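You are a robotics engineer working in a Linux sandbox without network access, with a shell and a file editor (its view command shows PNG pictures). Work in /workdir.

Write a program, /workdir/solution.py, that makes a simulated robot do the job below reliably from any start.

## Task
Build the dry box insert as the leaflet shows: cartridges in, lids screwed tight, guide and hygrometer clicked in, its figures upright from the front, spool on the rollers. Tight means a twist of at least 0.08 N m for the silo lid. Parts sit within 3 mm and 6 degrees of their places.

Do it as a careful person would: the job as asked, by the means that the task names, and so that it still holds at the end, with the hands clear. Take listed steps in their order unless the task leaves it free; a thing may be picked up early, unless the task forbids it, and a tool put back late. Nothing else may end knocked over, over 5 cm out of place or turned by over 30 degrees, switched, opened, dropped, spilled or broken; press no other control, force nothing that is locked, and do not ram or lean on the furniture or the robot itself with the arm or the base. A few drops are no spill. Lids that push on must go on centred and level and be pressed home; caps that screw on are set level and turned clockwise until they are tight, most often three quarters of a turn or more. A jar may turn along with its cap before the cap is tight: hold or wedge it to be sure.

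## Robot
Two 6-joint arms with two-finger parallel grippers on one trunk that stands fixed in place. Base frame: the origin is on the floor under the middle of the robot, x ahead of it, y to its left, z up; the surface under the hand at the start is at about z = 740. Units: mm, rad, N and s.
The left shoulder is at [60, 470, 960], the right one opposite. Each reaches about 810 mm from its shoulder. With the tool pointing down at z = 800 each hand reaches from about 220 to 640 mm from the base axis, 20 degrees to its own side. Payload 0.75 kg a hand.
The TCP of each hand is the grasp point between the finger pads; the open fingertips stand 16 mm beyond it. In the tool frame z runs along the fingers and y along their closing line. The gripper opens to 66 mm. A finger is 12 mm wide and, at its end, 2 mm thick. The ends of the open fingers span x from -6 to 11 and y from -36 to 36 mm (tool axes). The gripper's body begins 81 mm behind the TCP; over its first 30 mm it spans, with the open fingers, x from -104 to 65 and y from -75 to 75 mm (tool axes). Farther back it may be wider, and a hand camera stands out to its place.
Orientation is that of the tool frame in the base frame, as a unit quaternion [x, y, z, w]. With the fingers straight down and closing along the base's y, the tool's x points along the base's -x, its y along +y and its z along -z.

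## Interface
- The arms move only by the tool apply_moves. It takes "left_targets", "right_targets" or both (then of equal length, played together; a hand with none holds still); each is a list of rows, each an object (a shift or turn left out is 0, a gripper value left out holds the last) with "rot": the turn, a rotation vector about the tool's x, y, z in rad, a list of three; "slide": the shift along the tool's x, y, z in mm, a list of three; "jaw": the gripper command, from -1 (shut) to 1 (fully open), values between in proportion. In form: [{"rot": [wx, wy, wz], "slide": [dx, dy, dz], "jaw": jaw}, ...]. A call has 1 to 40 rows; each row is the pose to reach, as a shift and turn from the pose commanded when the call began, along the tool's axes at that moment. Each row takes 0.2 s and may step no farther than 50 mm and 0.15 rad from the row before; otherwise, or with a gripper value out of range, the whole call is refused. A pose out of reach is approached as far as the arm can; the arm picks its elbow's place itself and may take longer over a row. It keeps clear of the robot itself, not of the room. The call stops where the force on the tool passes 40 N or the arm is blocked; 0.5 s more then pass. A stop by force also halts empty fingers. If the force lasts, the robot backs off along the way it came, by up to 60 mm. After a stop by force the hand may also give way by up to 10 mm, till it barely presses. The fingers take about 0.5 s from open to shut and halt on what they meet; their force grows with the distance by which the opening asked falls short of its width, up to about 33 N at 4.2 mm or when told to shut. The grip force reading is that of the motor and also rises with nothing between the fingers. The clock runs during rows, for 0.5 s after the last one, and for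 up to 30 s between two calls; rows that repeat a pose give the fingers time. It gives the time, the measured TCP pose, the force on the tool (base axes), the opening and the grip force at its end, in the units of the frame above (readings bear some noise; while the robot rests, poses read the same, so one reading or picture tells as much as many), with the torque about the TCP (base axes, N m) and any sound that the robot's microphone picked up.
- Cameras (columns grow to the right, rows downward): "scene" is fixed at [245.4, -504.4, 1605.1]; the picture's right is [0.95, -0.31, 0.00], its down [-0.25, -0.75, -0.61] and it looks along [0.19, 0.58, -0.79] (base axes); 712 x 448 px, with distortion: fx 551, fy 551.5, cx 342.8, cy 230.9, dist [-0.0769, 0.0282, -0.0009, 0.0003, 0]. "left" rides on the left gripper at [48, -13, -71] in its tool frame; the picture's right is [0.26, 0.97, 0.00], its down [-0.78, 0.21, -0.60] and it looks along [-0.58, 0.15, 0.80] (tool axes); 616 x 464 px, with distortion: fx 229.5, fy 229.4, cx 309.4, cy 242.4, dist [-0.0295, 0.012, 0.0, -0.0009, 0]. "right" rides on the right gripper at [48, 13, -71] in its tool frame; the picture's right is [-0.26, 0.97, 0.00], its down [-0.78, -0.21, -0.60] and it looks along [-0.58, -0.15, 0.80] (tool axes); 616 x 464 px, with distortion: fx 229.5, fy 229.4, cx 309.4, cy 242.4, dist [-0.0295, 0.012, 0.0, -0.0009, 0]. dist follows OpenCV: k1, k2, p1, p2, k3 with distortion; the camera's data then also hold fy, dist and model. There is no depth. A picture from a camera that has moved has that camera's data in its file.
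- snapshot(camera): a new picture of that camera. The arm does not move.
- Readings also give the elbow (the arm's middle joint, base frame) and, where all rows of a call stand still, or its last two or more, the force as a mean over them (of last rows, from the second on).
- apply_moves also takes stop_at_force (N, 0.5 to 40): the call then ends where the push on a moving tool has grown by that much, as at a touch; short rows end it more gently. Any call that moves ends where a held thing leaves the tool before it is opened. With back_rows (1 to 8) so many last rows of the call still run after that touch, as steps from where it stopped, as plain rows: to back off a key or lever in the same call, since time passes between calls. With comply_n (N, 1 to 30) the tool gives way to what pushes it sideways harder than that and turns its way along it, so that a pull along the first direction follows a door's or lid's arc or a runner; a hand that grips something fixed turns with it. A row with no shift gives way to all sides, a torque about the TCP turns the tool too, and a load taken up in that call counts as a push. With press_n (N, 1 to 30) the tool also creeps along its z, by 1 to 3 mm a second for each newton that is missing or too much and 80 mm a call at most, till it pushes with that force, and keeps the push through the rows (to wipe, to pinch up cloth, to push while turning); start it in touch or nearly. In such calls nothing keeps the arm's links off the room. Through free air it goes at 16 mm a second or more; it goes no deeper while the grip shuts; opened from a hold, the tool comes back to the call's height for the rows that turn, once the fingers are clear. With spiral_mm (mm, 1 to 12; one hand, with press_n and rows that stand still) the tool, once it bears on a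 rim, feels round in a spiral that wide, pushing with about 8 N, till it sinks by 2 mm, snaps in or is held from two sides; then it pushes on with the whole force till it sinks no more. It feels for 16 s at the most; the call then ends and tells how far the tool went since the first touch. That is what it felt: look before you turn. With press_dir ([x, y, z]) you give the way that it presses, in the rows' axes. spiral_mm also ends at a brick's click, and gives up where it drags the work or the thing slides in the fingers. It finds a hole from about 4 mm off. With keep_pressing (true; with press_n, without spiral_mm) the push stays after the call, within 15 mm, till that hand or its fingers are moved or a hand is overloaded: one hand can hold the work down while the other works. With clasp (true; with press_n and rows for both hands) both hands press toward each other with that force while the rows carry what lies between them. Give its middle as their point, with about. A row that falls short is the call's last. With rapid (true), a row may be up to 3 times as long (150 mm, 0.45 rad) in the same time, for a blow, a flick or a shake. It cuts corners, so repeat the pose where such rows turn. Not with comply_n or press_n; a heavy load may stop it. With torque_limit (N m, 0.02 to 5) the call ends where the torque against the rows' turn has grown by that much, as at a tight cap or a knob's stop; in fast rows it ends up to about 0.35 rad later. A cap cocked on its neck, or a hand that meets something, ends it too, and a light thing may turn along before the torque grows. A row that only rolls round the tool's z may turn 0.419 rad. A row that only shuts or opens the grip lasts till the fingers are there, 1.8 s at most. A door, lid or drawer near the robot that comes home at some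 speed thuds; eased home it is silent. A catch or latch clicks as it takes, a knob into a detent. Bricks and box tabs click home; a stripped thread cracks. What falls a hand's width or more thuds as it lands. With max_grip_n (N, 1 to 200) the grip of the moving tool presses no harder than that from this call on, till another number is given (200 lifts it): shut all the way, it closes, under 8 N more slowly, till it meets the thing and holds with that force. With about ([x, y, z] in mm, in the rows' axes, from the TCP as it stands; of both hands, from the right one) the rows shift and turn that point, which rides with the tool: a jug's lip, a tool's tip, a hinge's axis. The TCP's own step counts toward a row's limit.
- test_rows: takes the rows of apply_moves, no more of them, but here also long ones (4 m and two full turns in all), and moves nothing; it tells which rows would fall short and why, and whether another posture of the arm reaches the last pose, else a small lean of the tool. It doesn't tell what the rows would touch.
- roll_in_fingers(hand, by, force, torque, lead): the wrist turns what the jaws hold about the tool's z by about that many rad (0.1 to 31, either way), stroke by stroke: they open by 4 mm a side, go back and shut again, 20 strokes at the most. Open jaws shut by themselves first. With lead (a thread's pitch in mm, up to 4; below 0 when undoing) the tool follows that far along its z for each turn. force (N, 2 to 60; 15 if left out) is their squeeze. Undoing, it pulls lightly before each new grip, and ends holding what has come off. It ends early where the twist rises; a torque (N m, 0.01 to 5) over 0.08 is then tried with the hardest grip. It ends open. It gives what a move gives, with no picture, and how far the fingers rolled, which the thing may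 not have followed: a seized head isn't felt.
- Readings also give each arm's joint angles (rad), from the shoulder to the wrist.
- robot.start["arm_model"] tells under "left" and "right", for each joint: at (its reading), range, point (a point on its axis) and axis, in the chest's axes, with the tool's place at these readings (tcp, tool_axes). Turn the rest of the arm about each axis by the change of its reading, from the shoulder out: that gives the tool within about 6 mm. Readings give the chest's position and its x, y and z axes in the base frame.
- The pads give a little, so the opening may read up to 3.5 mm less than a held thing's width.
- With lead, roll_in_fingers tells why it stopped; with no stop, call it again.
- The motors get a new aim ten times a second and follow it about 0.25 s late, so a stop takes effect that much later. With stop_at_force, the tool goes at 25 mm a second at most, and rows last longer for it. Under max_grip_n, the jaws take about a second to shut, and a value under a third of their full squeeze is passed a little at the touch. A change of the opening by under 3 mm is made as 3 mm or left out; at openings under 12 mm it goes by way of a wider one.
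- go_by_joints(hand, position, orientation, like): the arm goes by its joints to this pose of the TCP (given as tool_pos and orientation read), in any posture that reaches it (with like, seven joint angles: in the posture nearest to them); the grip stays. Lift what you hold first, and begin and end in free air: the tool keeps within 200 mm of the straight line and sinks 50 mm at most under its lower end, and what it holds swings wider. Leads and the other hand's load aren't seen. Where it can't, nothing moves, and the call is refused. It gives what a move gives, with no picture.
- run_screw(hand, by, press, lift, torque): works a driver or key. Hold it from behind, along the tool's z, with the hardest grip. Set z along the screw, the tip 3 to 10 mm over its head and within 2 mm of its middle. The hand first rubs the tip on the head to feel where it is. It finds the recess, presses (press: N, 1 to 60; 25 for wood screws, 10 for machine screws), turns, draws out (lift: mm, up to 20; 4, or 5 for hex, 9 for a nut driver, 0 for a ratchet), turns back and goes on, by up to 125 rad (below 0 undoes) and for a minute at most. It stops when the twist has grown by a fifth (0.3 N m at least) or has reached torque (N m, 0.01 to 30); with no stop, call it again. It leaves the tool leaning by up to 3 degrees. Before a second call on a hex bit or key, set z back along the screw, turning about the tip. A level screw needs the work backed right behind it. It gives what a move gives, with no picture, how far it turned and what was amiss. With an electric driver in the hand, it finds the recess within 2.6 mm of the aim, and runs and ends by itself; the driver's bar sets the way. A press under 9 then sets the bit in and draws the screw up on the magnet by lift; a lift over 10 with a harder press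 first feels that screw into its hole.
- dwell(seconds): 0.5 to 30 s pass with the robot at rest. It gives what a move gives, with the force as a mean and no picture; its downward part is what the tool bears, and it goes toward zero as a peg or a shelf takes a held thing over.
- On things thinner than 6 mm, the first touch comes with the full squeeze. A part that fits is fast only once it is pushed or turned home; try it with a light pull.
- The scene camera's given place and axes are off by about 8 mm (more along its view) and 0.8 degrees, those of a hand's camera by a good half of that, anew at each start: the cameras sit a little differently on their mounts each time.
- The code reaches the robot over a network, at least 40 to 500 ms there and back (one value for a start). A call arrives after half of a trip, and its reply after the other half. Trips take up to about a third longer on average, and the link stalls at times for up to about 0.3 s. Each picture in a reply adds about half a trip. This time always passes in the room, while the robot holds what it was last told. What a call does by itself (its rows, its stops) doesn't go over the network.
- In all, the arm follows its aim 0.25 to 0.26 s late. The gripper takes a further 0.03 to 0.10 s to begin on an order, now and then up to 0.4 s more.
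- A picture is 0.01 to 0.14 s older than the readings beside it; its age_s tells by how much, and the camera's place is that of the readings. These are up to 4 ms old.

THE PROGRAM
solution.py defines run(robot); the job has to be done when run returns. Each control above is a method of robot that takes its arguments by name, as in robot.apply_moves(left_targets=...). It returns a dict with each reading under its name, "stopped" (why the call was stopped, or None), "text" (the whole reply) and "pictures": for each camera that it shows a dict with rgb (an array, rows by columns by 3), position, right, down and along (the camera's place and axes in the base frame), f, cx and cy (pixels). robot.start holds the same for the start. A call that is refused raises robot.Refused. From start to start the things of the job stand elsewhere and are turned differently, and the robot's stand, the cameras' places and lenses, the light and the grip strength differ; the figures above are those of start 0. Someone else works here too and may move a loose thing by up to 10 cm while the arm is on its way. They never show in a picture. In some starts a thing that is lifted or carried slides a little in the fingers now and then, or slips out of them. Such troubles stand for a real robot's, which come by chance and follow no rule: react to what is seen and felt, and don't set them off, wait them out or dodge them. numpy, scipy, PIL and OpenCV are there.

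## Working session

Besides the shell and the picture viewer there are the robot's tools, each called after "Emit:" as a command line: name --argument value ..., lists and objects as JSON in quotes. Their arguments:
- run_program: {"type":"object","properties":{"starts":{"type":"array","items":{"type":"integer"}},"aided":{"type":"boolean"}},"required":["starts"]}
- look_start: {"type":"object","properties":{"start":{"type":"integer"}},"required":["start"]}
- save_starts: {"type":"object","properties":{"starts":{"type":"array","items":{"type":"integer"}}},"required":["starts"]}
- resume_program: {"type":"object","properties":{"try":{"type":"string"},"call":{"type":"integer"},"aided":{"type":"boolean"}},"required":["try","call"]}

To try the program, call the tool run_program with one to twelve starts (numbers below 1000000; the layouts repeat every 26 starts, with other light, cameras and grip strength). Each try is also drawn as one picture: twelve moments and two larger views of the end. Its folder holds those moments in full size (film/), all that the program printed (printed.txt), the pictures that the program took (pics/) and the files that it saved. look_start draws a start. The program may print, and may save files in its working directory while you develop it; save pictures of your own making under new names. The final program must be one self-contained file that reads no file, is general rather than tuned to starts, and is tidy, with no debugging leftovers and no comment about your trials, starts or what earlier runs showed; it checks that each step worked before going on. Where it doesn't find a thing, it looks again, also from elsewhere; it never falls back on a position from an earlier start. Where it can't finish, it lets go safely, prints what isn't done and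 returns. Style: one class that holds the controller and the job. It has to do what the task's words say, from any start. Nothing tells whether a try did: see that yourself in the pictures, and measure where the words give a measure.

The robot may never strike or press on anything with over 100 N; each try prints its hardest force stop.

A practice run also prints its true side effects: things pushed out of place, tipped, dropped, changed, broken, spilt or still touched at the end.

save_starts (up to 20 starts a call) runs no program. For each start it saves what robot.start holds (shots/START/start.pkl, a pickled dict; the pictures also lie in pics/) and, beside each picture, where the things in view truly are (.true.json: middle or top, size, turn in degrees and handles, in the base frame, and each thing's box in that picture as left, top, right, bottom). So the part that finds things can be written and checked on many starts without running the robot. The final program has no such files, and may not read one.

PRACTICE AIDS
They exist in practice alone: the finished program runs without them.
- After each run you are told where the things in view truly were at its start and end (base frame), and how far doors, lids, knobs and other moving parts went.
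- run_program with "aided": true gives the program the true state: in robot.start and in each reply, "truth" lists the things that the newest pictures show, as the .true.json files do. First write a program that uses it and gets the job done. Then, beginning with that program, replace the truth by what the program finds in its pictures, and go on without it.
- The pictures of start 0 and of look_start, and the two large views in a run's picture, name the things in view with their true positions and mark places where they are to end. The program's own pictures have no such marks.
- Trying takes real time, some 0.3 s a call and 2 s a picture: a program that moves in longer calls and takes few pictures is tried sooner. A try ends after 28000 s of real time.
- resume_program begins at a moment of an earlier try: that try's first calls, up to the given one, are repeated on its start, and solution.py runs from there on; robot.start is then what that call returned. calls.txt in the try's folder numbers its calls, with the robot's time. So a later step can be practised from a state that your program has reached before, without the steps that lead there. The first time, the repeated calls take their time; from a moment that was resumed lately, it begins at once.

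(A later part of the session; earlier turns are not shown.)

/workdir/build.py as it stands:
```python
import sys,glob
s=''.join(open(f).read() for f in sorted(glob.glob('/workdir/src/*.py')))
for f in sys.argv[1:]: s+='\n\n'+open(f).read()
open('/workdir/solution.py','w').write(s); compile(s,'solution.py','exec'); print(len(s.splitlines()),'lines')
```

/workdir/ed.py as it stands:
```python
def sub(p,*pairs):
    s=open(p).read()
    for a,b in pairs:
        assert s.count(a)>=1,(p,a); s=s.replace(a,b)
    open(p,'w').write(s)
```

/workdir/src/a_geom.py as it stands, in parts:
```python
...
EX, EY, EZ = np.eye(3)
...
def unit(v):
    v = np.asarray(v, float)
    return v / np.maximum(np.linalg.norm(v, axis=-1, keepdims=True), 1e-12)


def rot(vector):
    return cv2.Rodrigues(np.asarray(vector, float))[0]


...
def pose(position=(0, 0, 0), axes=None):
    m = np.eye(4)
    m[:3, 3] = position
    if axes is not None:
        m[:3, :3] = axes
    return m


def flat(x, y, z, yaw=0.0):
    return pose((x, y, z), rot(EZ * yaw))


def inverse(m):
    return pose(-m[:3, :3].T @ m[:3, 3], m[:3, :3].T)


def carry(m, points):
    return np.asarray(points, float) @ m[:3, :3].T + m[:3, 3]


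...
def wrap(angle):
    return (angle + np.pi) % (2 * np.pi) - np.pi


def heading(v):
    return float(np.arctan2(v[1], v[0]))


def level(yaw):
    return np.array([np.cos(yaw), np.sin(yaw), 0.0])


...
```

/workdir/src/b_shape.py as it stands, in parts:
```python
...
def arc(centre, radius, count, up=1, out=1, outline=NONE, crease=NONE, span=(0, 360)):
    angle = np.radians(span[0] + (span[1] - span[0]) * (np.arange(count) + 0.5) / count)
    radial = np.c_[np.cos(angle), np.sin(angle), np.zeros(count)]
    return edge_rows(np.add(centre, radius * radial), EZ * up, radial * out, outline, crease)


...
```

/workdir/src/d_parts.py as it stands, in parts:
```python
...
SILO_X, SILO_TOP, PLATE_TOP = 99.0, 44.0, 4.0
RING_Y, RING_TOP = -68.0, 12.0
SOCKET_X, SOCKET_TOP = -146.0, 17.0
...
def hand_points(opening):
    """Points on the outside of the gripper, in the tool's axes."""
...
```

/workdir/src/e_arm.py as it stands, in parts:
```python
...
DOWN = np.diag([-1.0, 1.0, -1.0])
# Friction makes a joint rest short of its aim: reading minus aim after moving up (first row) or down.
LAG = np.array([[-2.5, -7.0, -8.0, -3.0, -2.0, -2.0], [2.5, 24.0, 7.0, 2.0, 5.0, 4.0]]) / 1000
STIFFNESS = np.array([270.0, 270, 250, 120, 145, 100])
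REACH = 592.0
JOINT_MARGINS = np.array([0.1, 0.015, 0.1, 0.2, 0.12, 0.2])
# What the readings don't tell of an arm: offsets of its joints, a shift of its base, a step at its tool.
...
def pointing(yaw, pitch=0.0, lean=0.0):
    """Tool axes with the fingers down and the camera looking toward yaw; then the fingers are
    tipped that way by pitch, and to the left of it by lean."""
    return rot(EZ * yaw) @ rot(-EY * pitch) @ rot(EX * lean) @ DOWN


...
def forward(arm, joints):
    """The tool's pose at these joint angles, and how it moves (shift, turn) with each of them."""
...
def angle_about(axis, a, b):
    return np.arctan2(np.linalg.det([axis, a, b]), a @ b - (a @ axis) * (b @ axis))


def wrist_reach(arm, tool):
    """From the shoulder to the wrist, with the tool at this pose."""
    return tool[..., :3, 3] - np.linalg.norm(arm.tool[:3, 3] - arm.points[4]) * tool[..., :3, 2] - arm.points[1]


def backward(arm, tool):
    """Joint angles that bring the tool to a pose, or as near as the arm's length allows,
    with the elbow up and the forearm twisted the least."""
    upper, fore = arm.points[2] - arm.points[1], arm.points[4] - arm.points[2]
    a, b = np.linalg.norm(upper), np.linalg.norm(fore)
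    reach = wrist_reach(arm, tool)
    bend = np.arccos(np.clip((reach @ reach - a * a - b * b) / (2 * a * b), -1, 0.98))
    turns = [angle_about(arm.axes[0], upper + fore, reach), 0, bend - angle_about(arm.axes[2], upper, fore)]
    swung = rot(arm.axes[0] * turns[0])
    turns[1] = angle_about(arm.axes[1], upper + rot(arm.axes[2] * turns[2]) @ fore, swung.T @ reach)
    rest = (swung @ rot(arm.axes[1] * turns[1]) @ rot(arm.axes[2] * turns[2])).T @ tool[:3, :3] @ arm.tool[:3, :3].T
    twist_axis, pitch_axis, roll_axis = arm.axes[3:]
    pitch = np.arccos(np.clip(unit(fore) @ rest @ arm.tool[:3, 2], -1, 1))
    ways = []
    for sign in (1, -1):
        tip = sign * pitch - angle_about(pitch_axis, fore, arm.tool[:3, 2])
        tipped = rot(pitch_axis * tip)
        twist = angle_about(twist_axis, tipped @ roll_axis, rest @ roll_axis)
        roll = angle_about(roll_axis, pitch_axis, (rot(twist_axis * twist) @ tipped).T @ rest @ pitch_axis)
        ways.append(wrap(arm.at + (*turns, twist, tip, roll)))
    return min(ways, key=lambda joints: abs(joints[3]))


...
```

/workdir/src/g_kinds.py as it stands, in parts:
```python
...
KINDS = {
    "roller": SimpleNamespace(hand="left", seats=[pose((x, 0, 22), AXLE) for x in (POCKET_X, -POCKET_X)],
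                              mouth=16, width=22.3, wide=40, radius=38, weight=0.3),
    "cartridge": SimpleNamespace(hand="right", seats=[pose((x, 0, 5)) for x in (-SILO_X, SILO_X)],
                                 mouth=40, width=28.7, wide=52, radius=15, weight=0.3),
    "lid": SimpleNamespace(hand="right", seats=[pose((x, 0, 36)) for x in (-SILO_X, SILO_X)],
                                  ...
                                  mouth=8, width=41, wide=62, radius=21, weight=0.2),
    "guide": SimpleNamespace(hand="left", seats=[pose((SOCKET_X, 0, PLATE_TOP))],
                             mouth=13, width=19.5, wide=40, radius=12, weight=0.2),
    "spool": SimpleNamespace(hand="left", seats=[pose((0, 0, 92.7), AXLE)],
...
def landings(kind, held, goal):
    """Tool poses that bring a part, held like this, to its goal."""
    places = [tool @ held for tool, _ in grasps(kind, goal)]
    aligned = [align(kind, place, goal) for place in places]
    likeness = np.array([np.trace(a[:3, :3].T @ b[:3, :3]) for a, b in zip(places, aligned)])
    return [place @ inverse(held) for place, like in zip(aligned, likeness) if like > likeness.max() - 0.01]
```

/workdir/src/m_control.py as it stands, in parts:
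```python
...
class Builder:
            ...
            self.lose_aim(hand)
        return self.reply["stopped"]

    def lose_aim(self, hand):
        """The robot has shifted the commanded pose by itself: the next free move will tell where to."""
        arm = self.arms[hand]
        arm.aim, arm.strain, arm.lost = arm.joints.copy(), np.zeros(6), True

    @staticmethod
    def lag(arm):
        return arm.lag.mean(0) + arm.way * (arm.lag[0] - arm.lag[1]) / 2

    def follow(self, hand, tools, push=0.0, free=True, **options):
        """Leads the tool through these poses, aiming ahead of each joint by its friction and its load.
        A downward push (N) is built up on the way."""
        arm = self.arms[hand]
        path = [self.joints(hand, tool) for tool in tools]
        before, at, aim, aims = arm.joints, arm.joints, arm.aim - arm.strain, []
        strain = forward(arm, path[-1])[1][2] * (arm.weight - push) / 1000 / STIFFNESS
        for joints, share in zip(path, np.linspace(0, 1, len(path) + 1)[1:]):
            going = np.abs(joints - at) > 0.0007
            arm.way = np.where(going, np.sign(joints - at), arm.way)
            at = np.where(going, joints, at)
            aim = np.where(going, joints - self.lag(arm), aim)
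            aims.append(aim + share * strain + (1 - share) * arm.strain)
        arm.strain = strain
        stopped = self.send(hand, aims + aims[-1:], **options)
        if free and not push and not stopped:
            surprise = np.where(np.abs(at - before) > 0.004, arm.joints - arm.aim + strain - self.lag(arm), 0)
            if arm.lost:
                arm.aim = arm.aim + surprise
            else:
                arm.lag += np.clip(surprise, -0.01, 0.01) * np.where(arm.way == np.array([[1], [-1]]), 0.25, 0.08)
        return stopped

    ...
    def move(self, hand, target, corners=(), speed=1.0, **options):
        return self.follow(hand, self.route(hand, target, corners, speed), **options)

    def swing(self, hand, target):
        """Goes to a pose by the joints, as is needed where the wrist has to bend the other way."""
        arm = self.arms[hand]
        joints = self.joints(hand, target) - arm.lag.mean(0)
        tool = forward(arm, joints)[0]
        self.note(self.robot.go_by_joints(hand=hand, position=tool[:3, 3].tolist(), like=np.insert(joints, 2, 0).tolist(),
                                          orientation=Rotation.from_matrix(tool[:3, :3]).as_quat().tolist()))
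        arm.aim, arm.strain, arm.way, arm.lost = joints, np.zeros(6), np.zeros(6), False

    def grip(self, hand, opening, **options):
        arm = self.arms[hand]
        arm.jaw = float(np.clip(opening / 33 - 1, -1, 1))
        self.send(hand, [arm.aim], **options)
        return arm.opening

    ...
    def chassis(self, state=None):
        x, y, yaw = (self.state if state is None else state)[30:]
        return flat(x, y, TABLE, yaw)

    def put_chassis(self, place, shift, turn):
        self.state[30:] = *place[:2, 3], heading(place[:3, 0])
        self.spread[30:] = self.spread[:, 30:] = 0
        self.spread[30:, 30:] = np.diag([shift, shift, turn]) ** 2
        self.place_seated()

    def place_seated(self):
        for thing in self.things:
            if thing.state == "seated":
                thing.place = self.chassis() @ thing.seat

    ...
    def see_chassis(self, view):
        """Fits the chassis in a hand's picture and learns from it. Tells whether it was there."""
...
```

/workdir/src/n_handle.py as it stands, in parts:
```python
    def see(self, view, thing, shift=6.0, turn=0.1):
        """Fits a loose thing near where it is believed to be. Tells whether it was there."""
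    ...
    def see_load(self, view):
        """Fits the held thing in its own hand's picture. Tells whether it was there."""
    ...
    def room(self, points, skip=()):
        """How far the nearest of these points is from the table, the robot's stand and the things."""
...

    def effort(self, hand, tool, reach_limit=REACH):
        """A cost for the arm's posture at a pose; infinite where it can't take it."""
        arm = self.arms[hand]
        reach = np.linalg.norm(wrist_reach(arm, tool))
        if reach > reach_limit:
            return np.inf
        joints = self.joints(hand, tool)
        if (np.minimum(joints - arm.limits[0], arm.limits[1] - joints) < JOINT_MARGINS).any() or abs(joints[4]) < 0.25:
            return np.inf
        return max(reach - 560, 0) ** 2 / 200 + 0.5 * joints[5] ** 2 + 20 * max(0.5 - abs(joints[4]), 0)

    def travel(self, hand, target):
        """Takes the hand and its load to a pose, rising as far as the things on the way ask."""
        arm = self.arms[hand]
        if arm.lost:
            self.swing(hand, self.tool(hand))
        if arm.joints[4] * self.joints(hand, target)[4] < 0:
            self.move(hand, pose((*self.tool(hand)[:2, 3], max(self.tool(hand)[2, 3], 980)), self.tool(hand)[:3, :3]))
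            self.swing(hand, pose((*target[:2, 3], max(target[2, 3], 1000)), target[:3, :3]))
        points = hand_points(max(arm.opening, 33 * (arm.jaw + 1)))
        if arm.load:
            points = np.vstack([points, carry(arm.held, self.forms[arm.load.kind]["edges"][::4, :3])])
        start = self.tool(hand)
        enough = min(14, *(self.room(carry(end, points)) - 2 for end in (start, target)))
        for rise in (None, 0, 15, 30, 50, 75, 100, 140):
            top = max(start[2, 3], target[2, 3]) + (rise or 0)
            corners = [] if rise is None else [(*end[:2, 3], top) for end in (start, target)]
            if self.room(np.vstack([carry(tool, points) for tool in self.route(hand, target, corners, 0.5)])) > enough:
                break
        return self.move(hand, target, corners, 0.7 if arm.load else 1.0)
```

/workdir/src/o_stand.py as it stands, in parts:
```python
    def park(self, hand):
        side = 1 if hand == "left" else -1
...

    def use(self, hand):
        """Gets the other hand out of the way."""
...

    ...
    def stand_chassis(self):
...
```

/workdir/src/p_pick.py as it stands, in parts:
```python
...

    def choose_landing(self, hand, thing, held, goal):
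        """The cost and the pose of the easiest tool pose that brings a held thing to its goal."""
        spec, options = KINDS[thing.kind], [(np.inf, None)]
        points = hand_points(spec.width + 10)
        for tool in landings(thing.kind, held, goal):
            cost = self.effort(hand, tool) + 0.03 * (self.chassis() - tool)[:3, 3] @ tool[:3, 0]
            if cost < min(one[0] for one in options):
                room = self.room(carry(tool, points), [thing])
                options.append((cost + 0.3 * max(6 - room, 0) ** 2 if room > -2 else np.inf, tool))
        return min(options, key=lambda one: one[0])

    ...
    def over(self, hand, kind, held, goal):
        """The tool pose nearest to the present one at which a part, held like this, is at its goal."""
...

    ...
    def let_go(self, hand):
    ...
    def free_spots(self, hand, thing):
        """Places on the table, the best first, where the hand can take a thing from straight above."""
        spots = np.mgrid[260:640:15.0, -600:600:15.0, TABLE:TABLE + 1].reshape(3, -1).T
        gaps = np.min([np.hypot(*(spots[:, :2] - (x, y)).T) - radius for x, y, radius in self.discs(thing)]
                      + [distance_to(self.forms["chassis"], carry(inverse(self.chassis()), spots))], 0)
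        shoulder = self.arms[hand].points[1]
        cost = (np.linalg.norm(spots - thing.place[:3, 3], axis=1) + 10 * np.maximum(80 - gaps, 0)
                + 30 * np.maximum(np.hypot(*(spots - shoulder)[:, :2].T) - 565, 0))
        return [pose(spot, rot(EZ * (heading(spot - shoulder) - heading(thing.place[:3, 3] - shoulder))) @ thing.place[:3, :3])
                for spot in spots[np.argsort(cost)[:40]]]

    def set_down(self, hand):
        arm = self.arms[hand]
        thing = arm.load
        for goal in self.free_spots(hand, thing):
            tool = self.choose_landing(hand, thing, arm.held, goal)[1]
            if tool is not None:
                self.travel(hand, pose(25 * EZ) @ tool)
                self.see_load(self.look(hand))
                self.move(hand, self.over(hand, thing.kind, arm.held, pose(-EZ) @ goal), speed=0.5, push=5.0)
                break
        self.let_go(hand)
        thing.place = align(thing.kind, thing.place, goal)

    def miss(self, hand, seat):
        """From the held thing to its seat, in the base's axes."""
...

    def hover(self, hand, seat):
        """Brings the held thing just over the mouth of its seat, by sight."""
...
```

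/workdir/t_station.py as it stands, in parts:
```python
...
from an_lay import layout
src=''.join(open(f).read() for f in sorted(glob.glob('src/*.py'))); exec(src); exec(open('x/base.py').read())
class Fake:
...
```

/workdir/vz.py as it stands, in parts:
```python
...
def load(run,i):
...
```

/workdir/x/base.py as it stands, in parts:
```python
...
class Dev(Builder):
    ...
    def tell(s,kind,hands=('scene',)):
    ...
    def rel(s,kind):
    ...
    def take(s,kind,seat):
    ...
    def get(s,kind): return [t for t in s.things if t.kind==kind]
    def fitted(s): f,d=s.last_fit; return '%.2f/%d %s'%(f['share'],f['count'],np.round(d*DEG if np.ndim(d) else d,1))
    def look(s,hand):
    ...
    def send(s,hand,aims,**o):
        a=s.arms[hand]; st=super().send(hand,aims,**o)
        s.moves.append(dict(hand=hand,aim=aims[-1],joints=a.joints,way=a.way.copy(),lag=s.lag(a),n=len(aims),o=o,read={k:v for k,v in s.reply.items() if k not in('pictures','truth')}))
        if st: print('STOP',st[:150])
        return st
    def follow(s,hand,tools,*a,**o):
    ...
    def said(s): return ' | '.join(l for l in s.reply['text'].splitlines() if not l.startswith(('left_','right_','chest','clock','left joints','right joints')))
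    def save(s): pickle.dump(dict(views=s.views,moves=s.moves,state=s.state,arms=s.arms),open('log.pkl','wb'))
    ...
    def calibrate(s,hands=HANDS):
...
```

```bash
cd /workdir
python3 - <<'EOF'
from ed import sub
sub('src/e_arm.py',('''# Friction makes a joint rest short of its aim: reading minus aim after moving up (first row) or down.
LAG = np.array([[-2.5, -7.0, -8.0, -3.0, -2.0, -2.0], [2.5, 24.0, 7.0, 2.0, 5.0, 4.0]]) / 1000
''','''# Weight and friction make a joint rest off its aim: reading minus aim after moving up (first row) or down.
# The shoulder's figures hold with the wrist 500 mm out, and grow in proportion.
LAG = np.array([[-2.6, 6.0, 1.5, -3.0, -3.8, -3.0], [4.0, 35.0, 13.0, 3.0, 2.5, 4.0]]) / 1000
'''),
('''    with the elbow up and the forearm twisted the least."""''','''    with the elbow up and the wrist bent down, or up if the fingers are near level."""'''),
('''    ways = []
    for sign in (1, -1):
        tip = sign * pitch - angle_about(pitch_axis, fore, arm.tool[:3, 2])
        tipped = rot(pitch_axis * tip)
        twist = angle_about(twist_axis, tipped @ roll_axis, rest @ roll_axis)
        roll = angle_about(roll_axis, pitch_axis, (rot(twist_axis * twist) @ tipped).T @ rest @ pitch_axis)
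        ways.append(wrap(arm.at + (*turns, twist, tip, roll)))
    return min(ways, key=lambda joints: abs(joints[3]))
''','''    tip = (pitch if tool[2, 2] < -0.3 else -pitch) - angle_about(pitch_axis, fore, arm.tool[:3, 2])
    tipped = rot(pitch_axis * tip)
    twist = angle_about(twist_axis, tipped @ roll_axis, rest @ roll_axis)
    roll = angle_about(roll_axis, pitch_axis, (rot(twist_axis * twist) @ tipped).T @ rest @ pitch_axis)
    return wrap(arm.at + (*turns, twist, tip, roll))


def lag_scale(arm, tool):
    out = np.linalg.norm((wrist_reach(arm, tool) + 50 * tool[:3, 2])[:2])
    return np.array([1, out / 500, 1, 1, 1, 1])
'''),("JOINT_MARGINS = np.array([0.1, 0.015, 0.1, 0.2, 0.12, 0.2])","JOINT_MARGINS = np.array([0.1, 0.015, 0.1, 1.0, 0.12, 0.2])"))
sub('src/m_control.py',('''    @staticmethod
    def lag(arm):
        return arm.lag.mean(0) + arm.way * (arm.lag[0] - arm.lag[1]) / 2
''','''    @staticmethod
    def lag(arm, tool):
        return (arm.lag.mean(0) + arm.way * (arm.lag[0] - arm.lag[1]) / 2) * lag_scale(arm, tool)
'''),
("for joints, share in zip(path, np.linspace(0, 1, len(path) + 1)[1:]):","for tool, joints, share in zip(tools, path, np.linspace(0, 1, len(path) + 1)[1:]):"),
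("joints - self.lag(arm), aim)","joints - self.lag(arm, tool), aim)"),
("strain - self.lag(arm), 0)","strain - self.lag(arm, tools[-1]), 0)"),
("""        joints = self.joints(hand, target) - arm.lag.mean(0)
""","""        arm.way = np.zeros(6)
        joints = self.joints(hand, target) - self.lag(arm, target)
"""),("arm.aim, arm.strain, arm.way, arm.lost = joints, np.zeros(6), np.zeros(6), False","arm.aim, arm.strain, arm.lost = joints, np.zeros(6), False"),
("np.where(arm.way == np.array([[1], [-1]]), 0.25, 0.08)","np.where(arm.way == np.array([[1], [-1]]), 0.15, 0.05)"))
sub('src/n_handle.py',('''        return max(reach - 560, 0) ** 2 / 200 + 0.5 * joints[5] ** 2 + 20 * max(0.5 - abs(joints[4]), 0)''',
'''        return (max(reach - 560, 0) ** 2 / 200 + 0.5 * joints[5] ** 2 + 30 * max(0.55 - abs(joints[4]), 0)
                + (joints[3] - arm.joints[3]) ** 2)'''),
('''    def travel(self''','''    def viewpoint(self, hand, point, distance, yaw=None):
        """An easy tool pose from which the hand's camera sees a point from that far, looking toward yaw if it can."""
        arm, options = self.arms[hand], []
        outward = heading(point - arm.points[1])
        for turn in np.radians(np.arange(-120, 121, 20)):
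            for pitch in np.radians([0, 10, 20, 30]):
                for ahead in (0.3, 0.45, 0.6):
                    axes = pointing(outward + turn, pitch)
                    tool = pose(point - axes @ (arm.mount[:3, 3] + distance * unit((-ahead, 0, 1))), axes)
                    off = wrap(outward + turn - (outward if yaw is None else yaw))
                    options.append((self.effort(hand, tool) + 6 * abs(off) + 6 * pitch + 8 * abs(ahead - 0.4), tool))
        for cost, tool in sorted(options, key=lambda one: one[0]):
            if cost < np.inf and self.room(carry(tool, hand_points(66))) > 20:
                return tool
        return None

    def travel(self'''))
sub('x/base.py',("lag=s.lag(a),","lag=s.lag(a,s.tool(hand)),"))
sub('src/p_pick.py',('''    def choose_landing(self, hand, thing, held, goal):''','''    def choose_landing(self, hand, thing, held, goal, spins=(0,)):'''),
('''        for tool in landings(thing.kind, held, goal):''','''        for tool in [tool for spin in spins for tool in landings(thing.kind, held, goal @ flat(0, 0, 0, spin))]:'''),
('''        return [pose(spot, rot(EZ * (heading(spot - shoulder) - heading(thing.place[:3, 3] - shoulder))) @ thing.place[:3, :3])
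                for spot in spots[np.argsort(cost)[:40]]]''','''        return [pose(spot) for spot in spots[np.argsort(cost)[:40]]]'''),
('''            tool = self.choose_landing(hand, thing, arm.held, goal)[1]
            if tool is not None:
''','''            tool = self.choose_landing(hand, thing, arm.held, goal, np.radians(np.arange(0, 360, 15)) if thing.kind == "hygrometer" else (0,))[1]
            if tool is not None:
                goal = tool @ arm.held
'''))
sub('src/g_kinds.py',('''seats=[pose((SOCKET_X, 0, PLATE_TOP))],
                             mouth=13''','''seats=[pose((SOCKET_X, 0, 5))],
                             mouth=12'''))
EOF
cat > src/q_fit.py <<'EOF'

    # ------------------------------------------------------------ fitting the parts

    def lower(self, hand, seat, height, **options):
        """Takes the held thing to a height over its seat. Gives the height that it got to."""
        arm = self.arms[hand]
        goal = pose(height * EZ) @ self.chassis() @ seat
        self.move(hand, self.over(hand, arm.load.kind, arm.held, goal), speed=0.5, free=False, **options)
        return -self.miss(hand, seat)[2]

    def click(self, hand):
        """Presses harder and harder. Tells whether something snapped in."""
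        for force in (14, 20, 26, 32):
            self.send(hand, [self.arms[hand].aim] * 6, press_n=force)
            print('  press', force, self.force(hand), self.tool(hand)[:3, 3], self.said())
            if self.reply.get("heard"):
                return True
        return False

    def twist(self, hand):
        """The torque with which the hand's load resists being turned clockwise."""
        return -np.dot(self.reply[hand + "_wrist_torque"], forward(self.arms[hand], self.arms[hand].joints)[0][:3, 2])

    def turn(self, hand, angle, step, **options):
        """Turns the tool clockwise on the spot, following a lid's thread."""
        start = self.tool(hand)
        centre = start[:3, 3]
        angles = np.linspace(0, angle, int(abs(angle) / step) + 2)[1:]
        return self.follow(hand, [pose(centre - EZ * a * LEAD * (a > 0), rot(-EZ * a) @ start[:3, :3]) for a in angles],
                           free=False, **options)

    def screw(self, hand, seat):
        arm = self.arms[hand]
        total = 0
        for _ in range(6):
            r0 = arm.joints[5]
            stopped = self.turn(hand, min(2.6 - arm.joints[5], 4.5), 0.12, push=5.0, torque_limit=0.1)
            total += arm.joints[5] - r0
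            print(' stroke %.1f' % total, self.miss(hand, seat), self.force(hand), self.twist(hand), self.said()); self.rel('lid')
            if stopped:
                break
            self.grip(hand, 58)
            start = self.tool(hand)
            self.move(hand, pose(start[:3, 3], pointing(heading(-start[:3, 0]) + (arm.joints[5] + 2.4) / 2)), speed=1.0, free=False)
            self.move(hand, pose(start[:3, 3], pointing(heading(-self.tool(hand)[:3, 0]) + (arm.joints[5] + 2.4))), speed=1.0, free=False)
            self.grip(hand, 0)
        for _ in range(14):
            r0 = arm.joints[5]
            self.turn(hand, 0.05, 0.02, push=15.0)
            print(' step %.3f' % (arm.joints[5] - r0), self.force(hand), '%.2f' % self.twist(hand), self.said(), end=''); self.rel('lid')
            if self.twist(hand) > 0.7:
                break
        self.tell('chassis')
EOF
python3 - <<'EOF'
from ed import sub
sub('src/d_parts.py',("RING_Y, RING_TOP","LEAD = 3.0 / (2 * np.pi)\nRING_Y, RING_TOP")) if 'LEAD' not in open('src/d_parts.py').read() else 0
EOF
grep -n "LEAD" src/d_parts.py
cat > x/e7.py <<'EOF'
def run(robot):
    b=Dev(robot); b.calibrate()
    try:
        b.stand_chassis(); print('chassis',b.state[30:]*[1,1,57.3]); b.tell('chassis')
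        for kind,seat in [b.steps[i] for i in (0,1,3,5,6,7,8)]:
            h=KINDS[kind].hand; a=b.use(h); spec=KINDS[kind]; t=b.take(kind,seat)
            if not t: continue
            if kind=='spool':
                b.travel(h,pose(30*EZ)@b.choose_landing(h,t,a.held,b.chassis()@seat)[1]); print('load',b.see_load(b.look(h)),b.fitted())
                b.travel('right',b.viewpoint('right',carry(b.chassis(),(0,0,60)),290,b.state[32]+2.5))
                for z in (12,4,None):
                    v=b.look('right'); t.place=b.tool(h)@a.held; t.state='loose'; t.play=(4,.03); b.see_chassis(v); print('  chassis',b.fitted(),end=' '); ok=b.see(v,t); t.state='held'; a.held=inverse(b.tool(h))@t.place
                    print('spool',ok,b.fitted(),(inverse(b.chassis())@t.place)[:3,3],(inverse(b.chassis())@t.place)[:3,2]*10); b.rel('spool')
                    if z: b.lower(h,seat,z)
                b.lower(h,seat,-1,push=4.); b.rel('spool')
            else:
                b.hover(h,seat)
                for z in (spec.mouth-5,3):
                    got=b.lower(h,seat,z); print('  z',z,'miss',b.miss(h,seat),'F',b.force(h),b.said())
                    if got>z+4: break
            if kind in('hygrometer','guide'): b.rel(kind); b.click(h); b.rel(kind)
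            if kind=='lid': b.screw(h,seat)
            b.let_go(h); t.state='seated'; t.seat=seat; b.put_chassis(b.chassis(),5,.03)
            if kind=='spool': h='right'
            v=b.look(h); ok=b.see_chassis(v); print('  chassis',ok,b.fitted(),end=''); t.play=(3,.1); ok=b.see(v,t); print('  seen',ok,b.fitted(),(inverse(b.chassis())@t.place)[:3,3]); b.place_seated()
        b.park('left'); b.park('right')
        for k in('roller','lid','hygrometer','guide','spool'): b.rel(k)
    finally: b.save()
EOF
python3 build.py x/base.py x/e7.py
```

```text
7:LEAD = 3.0 / (2 * np.pi)
42:    edges += [arc((0, LEAD = 3.0 / (2 * np.pi)
44:              arc((0, LEAD = 3.0 / (2 * np.pi)Traceback (most recent call last):
  File "/workdir/build.py", line 4, in <module>
    open('/workdir/solution.py','w').write(s); compile(s,'solution.py','exec'); print(len(s.splitlines()),'lines')
                                               ~~~~~~~^^^^^^^^^^^^^^^^^^^^^^^^
  File "solution.py", line 363
    edges += [arc((0, LEAD = 3.0 / (2 * np.pi)
                      ^^^^^^^^^^^^^^^^^^^^^^^^
SyntaxError: invalid syntax. Maybe you meant '==' or ':=' instead of '='?
```

```bash
cd /workdir; python3 - <<'EOF'
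from ed import sub
sub('src/d_parts.py',("arc((0, LEAD = 3.0 / (2 * np.pi)\n","arc((0, "))
EOF
git init -q 2>/dev/null; printf 'runs\nshots\nv\npics\nstart0\n*.pkl\n__pycache__\n' > .gitignore; git add -A >/dev/null 2>&1; git -c user.name=a -c user.email=a@b commit -qm wip; python3 build.py x/base.py x/e7.py
```

```text
1332 linesbash: git: command not found
```

Emit:
run_program --starts '[1,8]' --aided true

```text
start 1: the program crashed; ended at 360 s after 202 calls; force stops 0; side effects: db gauge is still touched; picture: runs/015_start1/film.png
truly, at the start (base frame, mm): insert chassis middle [468.0, -37.0, 762.0], turned 22.0 degrees; spool roller middle [516.0, 236.0, 760.0], turned 26.0 degrees; spool roller middle [540.0, 186.0, 760.0], turned 26.0 degrees; desiccant cartridge middle [500.0, -205.0, 767.0], turned -91.0 degrees; desiccant cartridge middle [525.0, -304.0, 767.0], turned -123.0 degrees; sample spool middle [673.0, 336.0, 815.0], turned -94.0 degrees; silo lid middle [561.0, -199.0, 754.0], turned 100.0 degrees; silo lid middle [600.0, -334.0, 754.0], turned 61.0 degrees; hygrometer middle [715.0, -229.0, 750.0], turned -83.0 degrees; filament guide middle [494.0, 283.0, 785.0], turned -64.0 degrees; roller rest middle [519.0, 230.0, 750.0], turned -64.0 degrees
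truly, at the end (base frame, mm): insert chassis middle [365.0, -11.0, 762.0], turned -48.0 degrees; spool roller middle [371.0, 23.0, 762.0], turned -138.0 degrees; spool roller middle [425.0, -37.0, 762.0], turned -138.0 degrees; desiccant cartridge middle [464.0, -80.0, 772.0], turned -11.0 degrees; desiccant cartridge middle [525.0, -304.0, 767.0], turned -123.0 degrees; sample spool middle [673.0, 336.0, 815.0], turned -94.0 degrees; silo lid middle [464.0, -80.0, 790.0], turned 1.0 degrees; silo lid middle [600.0, -334.0, 754.0], turned 61.0 degrees; hygrometer middle [348.0, -53.0, 758.0], turned -46.0 degrees; filament guide middle [493.0, 284.0, 785.0], turned -64.0 degrees; roller rest middle [518.0, 232.0, 750.0], turned -65.0 degrees
0.006 [1.2 0.4 9.3] 0.17   REL lid [99.   0.4 36. ] z [ 0.  0. 10.] x [6.6 7.5 0. ]
 step 0.000 [-2.7 -3.4  9.3] 0.19   REL lid [99.   0.4 36. ] z [ 0.  0. 10.] x [6.6 7.5 0. ]
 step 0.000 [ 4.6  3.1 10.6] 0.17   REL lid [99.   0.4 36. ] z [ 0.  0. 10.] x [6.6 7.5 0. ]
 step 0.001 [-2.8 -3.2  7.2] 0.18   REL lid [99.   0.4 36. ] z [ 0.  0. 10.] x [6.6 7.5 0. ]
 step -0.000 [-5.2 -4.6  7.5] 0.20   REL lid [99.   0.4 36. ] z [ 0.  0. 10.] x [6.6 7.5 0. ]
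  TRUE chassis [364.0, -13.0, 762.0] -48.0 0 [740.0, 785.0]
  chassis False 0.20/55 13.0  seen True 0.89/102 [ 0.9 -4.   2.9 -0.4 -0.5 -0. ] [99.9 -4.  38.9]
  swing right 1.4s [0.5 0.6 0.6]
hygrometer fetched True 39.3 0.80/114 [-0.2 -0.7  1.1  0.1  0.  -0.1] view 43
hygrometer picked True 39.1 0.76/107 [ 0.2 -0.4  1.2 -0.1 -0.1  0.1] view 47
   load True 0.75/88 [ 0.4  0.   0.2 -0.4  2.   0.6] chassis True 0.60/108 41.2 miss [  1.6  20.3 -43.9]
   load True 0.82/96 [ 0.7  1.4 -1.3  1.9 -1.  -0.4] chassis True 0.55/106 5.9 miss [ -0.1  -1.5 -14.7]
  z 3 miss [-1.1  0.4 -3.4] F [-5.4 -7.5  1.4] 
  z 3 miss [-0.8 -0.  -3.6] F [-0.2 -0.9 -1.9] 
  REL hygrometer [  0.7 -68.5   9. ] z [ 0.  0. 10.] x [10.   0.2  0. ]
  press 14 [-6.7 -9.4 12.1] [347.5 -53.1 773.4] 
  press 20 [ -9.7 -13.7  20.4] [347.9 -52.7 773.1] 
  press 26 [-11.3 -16.1  24.8] [347.9 -52.6 770.7] 
Traceback (most recent call last):
  File "solution.py", line 1325, in run
    if kind in('hygrometer','guide'): b.rel(kind); b.click(h); b.rel(kind)
                                                   ~~~~~~~^^^
  File "solution.py", line 1186, in click
    self.send(hand, [self.arms[hand].aim] * 6, press_n=force)
    ~~~~~~~~~^^^^^^^^^^^^^^^^^^^^^^^^^^^^^^^^^^^^^^^^^^^^^^^^
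  File "solution.py", line 1276, in send
    a=s.arms[hand]; st=super().send(hand,aims,**o)
                       ~~~~~~~~~~~~^^^^^^^^^^^^^^^
  File "solution.py", line 717, in send
    self.note(self.robot.apply_moves(**{hand + "_targets": rows}, **options))
              ~~~~~~~~~~~~~~~~~~~~~~^^^^^^^^^^^^^^^^^^^^^^^^^^^^^^^^^^^^^^^^
Refused: 32 is not a number from 1 to 30

start 8: the program crashed; ended at 329 s after 188 calls; force stops 0; side effects: db chassis is still touched; db gauge is still touched; picture: runs/015_start8/film.png
truly, at the start (base frame, mm): insert chassis middle [535.0, -41.0, 762.0], turned 16.0 degrees; spool roller middle [376.0, 238.0, 760.0], turned -21.0 degrees; spool roller middle [357.0, 186.0, 760.0], turned -21.0 degrees; desiccant cartridge middle [462.0, -261.0, 767.0], turned -121.0 degrees; desiccant cartridge middle [402.0, -230.0, 767.0], turned -109.0 degrees; sample spool middle [604.0, 293.0, 815.0], turned -94.0 degrees; silo lid middle [581.0, -199.0, 754.0], turned -102.0 degrees; silo lid middle [593.0, -291.0, 754.0], turned -93.0 degrees; hygrometer middle [666.0, -243.0, 750.0], turned -63.0 degrees; filament guide middle [395.0, 287.0, 785.0], turned -111.0 degrees; roller rest middle [374.0, 232.0, 750.0], turned -111.0 degrees
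truly, at the end (base frame, mm): insert chassis middle [352.0, -32.0, 762.0], turned -36.0 degrees; spool roller middle [350.0, 3.0, 762.0], turned -126.0 degrees; spool roller middle [415.0, -45.0, 762.0], turned -127.0 degrees; desiccant cartridge middle [402.0, -230.0, 767.0], turned -109.0 degrees; sample spool middle [604.0, 293.0, 815.0], turned -94.0 degrees; silo lid middle [462.0, -79.0, 790.0], turned 24.0 degrees; silo lid middle [593.0, -291.0, 754.0], turned -93.0 degrees; hygrometer middle [343.0, -75.0, 759.0], turned -35.0 degrees; filament guide middle [395.0, 287.0, 785.0], turned -111.0 degrees; roller rest middle [374.0, 233.0, 750.0], turned -111.0 degrees
 step 0.000 [-0.9 -2.1 10.8] 0.23   REL lid [99.5 -0.6 36. ] z [ 0.  0. 10.] x [5.  8.7 0. ]
 step 0.002 [-1.7 -2.8 10.7] 0.19   REL lid [99.5 -0.6 36. ] z [ 0.  0. 10.] x [5.  8.7 0. ]
 step 0.000 [-2.  -1.1 10. ] 0.21   REL lid [98.9  0.2 36. ] z [ 0.  0. 10.] x [5.  8.7 0. ]
 step -0.000 [5.6 4.9 9.8] 0.17   REL lid [98.9  0.2 36. ] z [ 0.  0. 10.] x [5.  8.7 0. ]
 step 0.000 [-1.5 -2.7  9.2] 0.22   REL lid [98.9  0.2 36. ] z [ 0.  0. 10.] x [5.  8.7 0. ]
  TRUE chassis [351.0, -32.0, 762.0] -36.0 0 [740.0, 785.0]
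  chassis True 0.69/113 2.5  seen True 0.81/91 [-0.6 -0.2  2.2  0.  -1.  -0.1] [98.4 -0.2 38.2]
  swing right 1.2s [0.7 0.2 0.2]
hygrometer fetched True 39.4 0.75/107 [ 0.3  0.   1.6  0.   0.1 -0.1] view 39
hygrometer picked True 39.4 0.77/109 [-0.5 -0.6  1.3  0.  -0.  -0.2] view 43
   load True 0.74/86 [ 0.7  0.2 -0.1  0.1  1.8  0.5] chassis True 0.62/141 4.3 miss [  0.2   1.5 -43.1]
   load True 0.78/91 [ 1.   1.1 -1.2  1.8 -1.4 -0.2] chassis True 0.60/133 3.3 miss [ -2.6  -2.8 -15.4]
  z 3 miss [ 0.4 -1.1 -5. ] F [-5.2 -6.3  2. ] 
  z 3 miss [-0.1 -1.4 -3.6] F [-4.4 -5.3  1.6] 
  REL hygrometer [ -2.1 -68.3  11. ] z [ 0.  0. 10.] x [10.  0.  0.]
  press 14 [-6.7 -9.9 14.8] [350.1 -74.7 771.6] 
  press 20 [ -7.5 -11.6  20.5] [350.8 -74.9 771.2] 
  press 26 [ -9.4 -14.8  26.2] [352.  -75.3 769.3] 
Traceback (most recent call last):
  File "solution.py", line 1325, in run
    if kind in('hygrometer','guide'): b.rel(kind); b.click(h); b.rel(kind)
                                                   ~~~~~~~^^^
  File "solution.py", line 1186, in click
    self.send(hand, [self.arms[hand].aim] * 6, press_n=force)
    ~~~~~~~~~^^^^^^^^^^^^^^^^^^^^^^^^^^^^^^^^^^^^^^^^^^^^^^^^
  File "solution.py", line 1276, in send
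    a=s.arms[hand]; st=super().send(hand,aims,**o)
                       ~~~~~~~~~~~~^^^^^^^^^^^^^^^
  File "solution.py", line 717, in send
    self.note(self.robot.apply_moves(**{hand + "_targets": rows}, **options))
              ~~~~~~~~~~~~~~~~~~~~~~^^^^^^^^^^^^^^^^^^^^^^^^^^^^^^^^^^^^^^^^
Refused: 32 is not a number from 1 to 30
```

```bash
cd /workdir; for s in 1 8; do grep -v "^ look\|swing" runs/015_start$s/printed.txt | sed -n '/^lid picked/,$p' | cut -c1-170 | head -70; done
```

```text
lid picked False 65.9 0.41/47 [-0.4  0.1  0.6  0.   0.   5.7] view 32
lid picked False 65.9 0.37/43 [-0.4 -0.3  0.5  0.   0.   4.2] view 34
lid picked True 44.8 0.76/89 [-0.1  1.2  1.6 -0.1  0.  -0. ] view 37
   load True 0.84/85 [-0.2 -0.5 -0.1 -1.7  0.3 -0. ] chassis True 0.63/129 2.1 miss [ -1.6  -0.4 -61.2]
   load True 0.81/82 [-0.  -0.1 -0.1 -0.1  0.1 -0. ] chassis True 0.71/85 6.0 miss [  0.7   0.5 -27.5]
  z 17 miss [  0.2   1.  -16.2] F [-4.5 -3.6  2. ] 
  z 3 miss [-1.2 -0.  -7.2] F [2.8 1.  9.2] 
 stroke 3.9 [-0.4 -0.1 -4.7] [ 6.2  4.7 -0.6] 0.0028130715457902293 
  REL lid [99.1 -0.2 39. ] z [ 0.  0. 10.] x [9.7 2.4 0. ]
 stroke 8.4 [ 0.7  2.8 -5.5] [8.3 8.3 0.8] 0.0710629276768304 
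  REL lid [98.7  0.4 37. ] z [ 0.  0. 10.] x [-4.5  8.9  0. ]
STOP stopped in row 11 (right hand): the torque grew by the amount asked; the commanded pose is now the measured one
 stroke 9.6 [ 0.6  4.1 -4. ] [2.1 2.1 2.9] -0.22922355721813184 stopped in row 11 (right hand): the torque grew by the amount asked; the commanded pose is now the measure
  REL lid [99.5 -1.7 36. ] z [ 0.  0. 10.] x [6.6 7.5 0. ]
 step 0.014 [-9.1 -8.7 15.8] 0.08   REL lid [99.5 -1.7 36. ] z [ 0.  0. 10.] x [6.6 7.5 0. ]
 step 0.002 [-4.2 -4.7  9.5] 0.18   REL lid [99.5 -1.7 36. ] z [ 0.  0. 10.] x [6.6 7.5 0. ]
 step 0.002 [-4.3 -4.2  7.1] 0.16   REL lid [99.5 -1.7 36. ] z [ 0.  0. 10.] x [6.6 7.5 0. ]
 step 0.003 [-5.1 -5.   8.1] 0.16   REL lid [99.5 -1.7 36. ] z [ 0.  0. 10.] x [6.6 7.5 0. ]
 step 0.006 [ 3.   2.8 10. ] 0.10   REL lid [99.5 -1.7 36. ] z [ 0.  0. 10.] x [6.6 7.5 0. ]
 step 0.005 [ 6.8  5.5 10.9] 0.13   REL lid [99.5 -1.7 36. ] z [ 0.  0. 10.] x [6.6 7.5 0. ]
 step 0.003 [-4.  -5.1  6.6] 0.17   REL lid [99.5 -1.7 36. ] z [ 0.  0. 10.] x [6.6 7.5 0. ]
 step 0.007 [ 3.3  2.7 10.1] 0.11   REL lid [99.   0.4 36. ] z [ 0.  0. 10.] x [6.6 7.5 0. ]
 step 0.007 [-2.4 -2.4  8.7] 0.15   REL lid [99.   0.4 36. ] z [ 0.  0. 10.] x [6.6 7.5 0. ]
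 step 0.006 [1.2 0.4 9.3] 0.17   REL lid [99.   0.4 36. ] z [ 0.  0. 10.] x [6.6 7.5 0. ]
 step 0.000 [-2.7 -3.4  9.3] 0.19   REL lid [99.   0.4 36. ] z [ 0.  0. 10.] x [6.6 7.5 0. ]
 step 0.000 [ 4.6  3.1 10.6] 0.17   REL lid [99.   0.4 36. ] z [ 0.  0. 10.] x [6.6 7.5 0. ]
 step 0.001 [-2.8 -3.2  7.2] 0.18   REL lid [99.   0.4 36. ] z [ 0.  0. 10.] x [6.6 7.5 0. ]
 step -0.000 [-5.2 -4.6  7.5] 0.20   REL lid [99.   0.4 36. ] z [ 0.  0. 10.] x [6.6 7.5 0. ]
  TRUE chassis [364.0, -13.0, 762.0] -48.0 0 [740.0, 785.0]
  chassis False 0.20/55 13.0  seen True 0.89/102 [ 0.9 -4.   2.9 -0.4 -0.5 -0. ] [99.9 -4.  38.9]
hygrometer fetched True 39.3 0.80/114 [-0.2 -0.7  1.1  0.1  0.  -0.1] view 43
hygrometer picked True 39.1 0.76/107 [ 0.2 -0.4  1.2 -0.1 -0.1  0.1] view 47
   load True 0.75/88 [ 0.4  0.   0.2 -0.4  2.   0.6] chassis True 0.60/108 41.2 miss [  1.6  20.3 -43.9]
   load True 0.82/96 [ 0.7  1.4 -1.3  1.9 -1.  -0.4] chassis True 0.55/106 5.9 miss [ -0.1  -1.5 -14.7]
  z 3 miss [-1.1  0.4 -3.4] F [-5.4 -7.5  1.4] 
  z 3 miss [-0.8 -0.  -3.6] F [-0.2 -0.9 -1.9] 
  REL hygrometer [  0.7 -68.5   9. ] z [ 0.  0. 10.] x [10.   0.2  0. ]
  press 14 [-6.7 -9.4 12.1] [347.5 -53.1 773.4] 
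  press 20 [ -9.7 -13.7  20.4] [347.9 -52.7 773.1] 
  press 26 [-11.3 -16.1  24.8] [347.9 -52.6 770.7] 
Traceback (most recent call last):
  File "solution.py", line 1325, in run
    if kind in('hygrometer','guide'): b.rel(kind); b.click(h); b.rel(kind)
                                                   ~~~~~~~^^^
  File "solution.py", line 1186, in click
    self.send(hand, [self.arms[hand].aim] * 6, press_n=force)
    ~~~~~~~~~^^^^^^^^^^^^^^^^^^^^^^^^^^^^^^^^^^^^^^^^^^^^^^^^
  File "solution.py", line 1276, in send
    a=s.arms[hand]; st=super().send(hand,aims,**o)
                       ~~~~~~~~~~~~^^^^^^^^^^^^^^^
  File "solution.py", line 717, in send
    self.note(self.robot.apply_moves(**{hand + "_targets": rows}, **options))
              ~~~~~~~~~~~~~~~~~~~~~~^^^^^^^^^^^^^^^^^^^^^^^^^^^^^^^^^^^^^^^^
Refused: 32 is not a number from 1 to 30
lid picked True 44.5 0.73/85 [ 0.9 -0.7  1.8  0.   0.  -0. ] view 33
   load True 0.75/74 [ 0.1  0.1 -0.1 -0.3  0.   0. ] chassis True 0.56/115 1.3 miss [ -1.6   1.6 -56.6]
   load True 0.70/71 [ 0.1 -0.1  0.1 -0.6 -0.5 -0. ] chassis True 0.56/77 0.4 miss [ -1.9  -0.7 -30.7]
  z 17 miss [ -0.2  -0.1 -15.5] F [0.6 2.2 0.5] 
  z 3 miss [ -2.4  -1.6 -11. ] F [-3.5 -2.8 12.1] 
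 stroke 4.0 [-0.2 -2.1 -5.8] [ 3.2  2.6 -3.7] 0.024167912450685215 
  REL lid [99.  -0.8 40. ] z [ 0.  0. 10.] x [-9.1  4.2  0. ]
 stroke 8.4 [ 0.6 -2.7 -2.9] [4.1 5.8 0.3] 0.020299312229806465 
  REL lid [99.1  0.4 38. ] z [ 0.  0. 10.] x [-2.1 -9.8  0. ]
STOP stopped in row 30 (right hand): the torque grew by the amount asked; the commanded pose is now the measured one
 stroke 11.9 [ 0.7  4.2 -1.1] [2.4 3.1 2. ] -0.16956928431254903 stopped in row 30 (right hand): the torque grew by the amount asked; the commanded pose is now the measur
  REL lid [99.5 -0.6 36. ] z [ 0.  0. 10.] x [4.8 8.7 0. ]
 step 0.009 [-4.3 -4.3 14.3] 0.13   REL lid [99.5 -0.6 36. ] z [ 0.  0. 10.] x [5.  8.7 0. ]
 step 0.005 [-3.7 -4.2 11.3] 0.16   REL lid [99.5 -0.6 36. ] z [ 0.  0. 10.] x [5.  8.7 0. ]
 step 0.004 [-8.1 -8.4 12.3] 0.17   REL lid [99.5 -0.6 36. ] z [ 0.  0. 10.] x [5.  8.7 0. ]
 step 0.005 [-2.3 -1.8  9.8] 0.15   REL lid [99.5 -0.6 36. ] z [ 0.  0. 10.] x [5.  8.7 0. ]
 step 0.002 [-1.6 -1.7  9.9] 0.23   REL lid [99.5 -0.6 36. ] z [ 0.  0. 10.] x [5.  8.7 0. ]
 step -0.000 [-2.1 -3.1  9.4] 0.26   REL lid [99.5 -0.6 36. ] z [ 0.  0. 10.] x [5.  8.7 0. ]
 step -0.000 [-1.9 -1.8  9.8] 0.22   REL lid [99.5 -0.6 36. ] z [ 0.  0. 10.] x [5.  8.7 0. ]
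 step 0.000 [-0.5 -1.5 11. ] 0.21   REL lid [99.5 -0.6 36. ] z [ 0.  0. 10.] x [5.  8.7 0. ]
 step 0.000 [-1.6 -2.9  9.6] 0.21   REL lid [99.5 -0.6 36. ] z [ 0.  0. 10.] x [5.  8.7 0. ]
 step 0.000 [-0.9 -2.1 10.8] 0.23   REL lid [99.5 -0.6 36. ] z [ 0.  0. 10.] x [5.  8.7 0. ]
 step 0.002 [-1.7 -2.8 10.7] 0.19   REL lid [99.5 -0.6 36. ] z [ 0.  0. 10.] x [5.  8.7 0. ]
 step 0.000 [-2.  -1.1 10. ] 0.21   REL lid [98.9  0.2 36. ] z [ 0.  0. 10.] x [5.  8.7 0. ]
 step -0.000 [5.6 4.9 9.8] 0.17   REL lid [98.9  0.2 36. ] z [ 0.  0. 10.] x [5.  8.7 0. ]
 step 0.000 [-1.5 -2.7  9.2] 0.22   REL lid [98.9  0.2 36. ] z [ 0.  0. 10.] x [5.  8.7 0. ]
  TRUE chassis [351.0, -32.0, 762.0] -36.0 0 [740.0, 785.0]
  chassis True 0.69/113 2.5  seen True 0.81/91 [-0.6 -0.2  2.2  0.  -1.  -0.1] [98.4 -0.2 38.2]
hygrometer fetched True 39.4 0.75/107 [ 0.3  0.   1.6  0.   0.1 -0.1] view 39
hygrometer picked True 39.4 0.77/109 [-0.5 -0.6  1.3  0.  -0.  -0.2] view 43
   load True 0.74/86 [ 0.7  0.2 -0.1  0.1  1.8  0.5] chassis True 0.62/141 4.3 miss [  0.2   1.5 -43.1]
   load True 0.78/91 [ 1.   1.1 -1.2  1.8 -1.4 -0.2] chassis True 0.60/133 3.3 miss [ -2.6  -2.8 -15.4]
  z 3 miss [ 0.4 -1.1 -5. ] F [-5.2 -6.3  2. ] 
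  z 3 miss [-0.1 -1.4 -3.6] F [-4.4 -5.3  1.6] 
  REL hygrometer [ -2.1 -68.3  11. ] z [ 0.  0. 10.] x [10.  0.  0.]
  press 14 [-6.7 -9.9 14.8] [350.1 -74.7 771.6] 
  press 20 [ -7.5 -11.6  20.5] [350.8 -74.9 771.2] 
  press 26 [ -9.4 -14.8  26.2] [352.  -75.3 769.3] 
Traceback (most recent call last):
  File "solution.py", line 1325, in run
    if kind in('hygrometer','guide'): b.rel(kind); b.click(h); b.rel(kind)
                                                   ~~~~~~~^^^
  File "solution.py", line 1186, in click
    self.send(hand, [self.arms[hand].aim] * 6, press_n=force)
    ~~~~~~~~~^^^^^^^^^^^^^^^^^^^^^^^^^^^^^^^^^^^^^^^^^^^^^^^^
  File "solution.py", line 1276, in send
    a=s.arms[hand]; st=super().send(hand,aims,**o)
                       ~~~~~~~~~~~~^^^^^^^^^^^^^^^
  File "solution.py", line 717, in send
    self.note(self.robot.apply_moves(**{hand + "_targets": rows}, **options))
              ~~~~~~~~~~~~~~~~~~~~~~^^^^^^^^^^^^^^^^^^^^^^^^^^^^^^^^^^^^^^^^
Refused: 32 is not a number from 1 to 30
```

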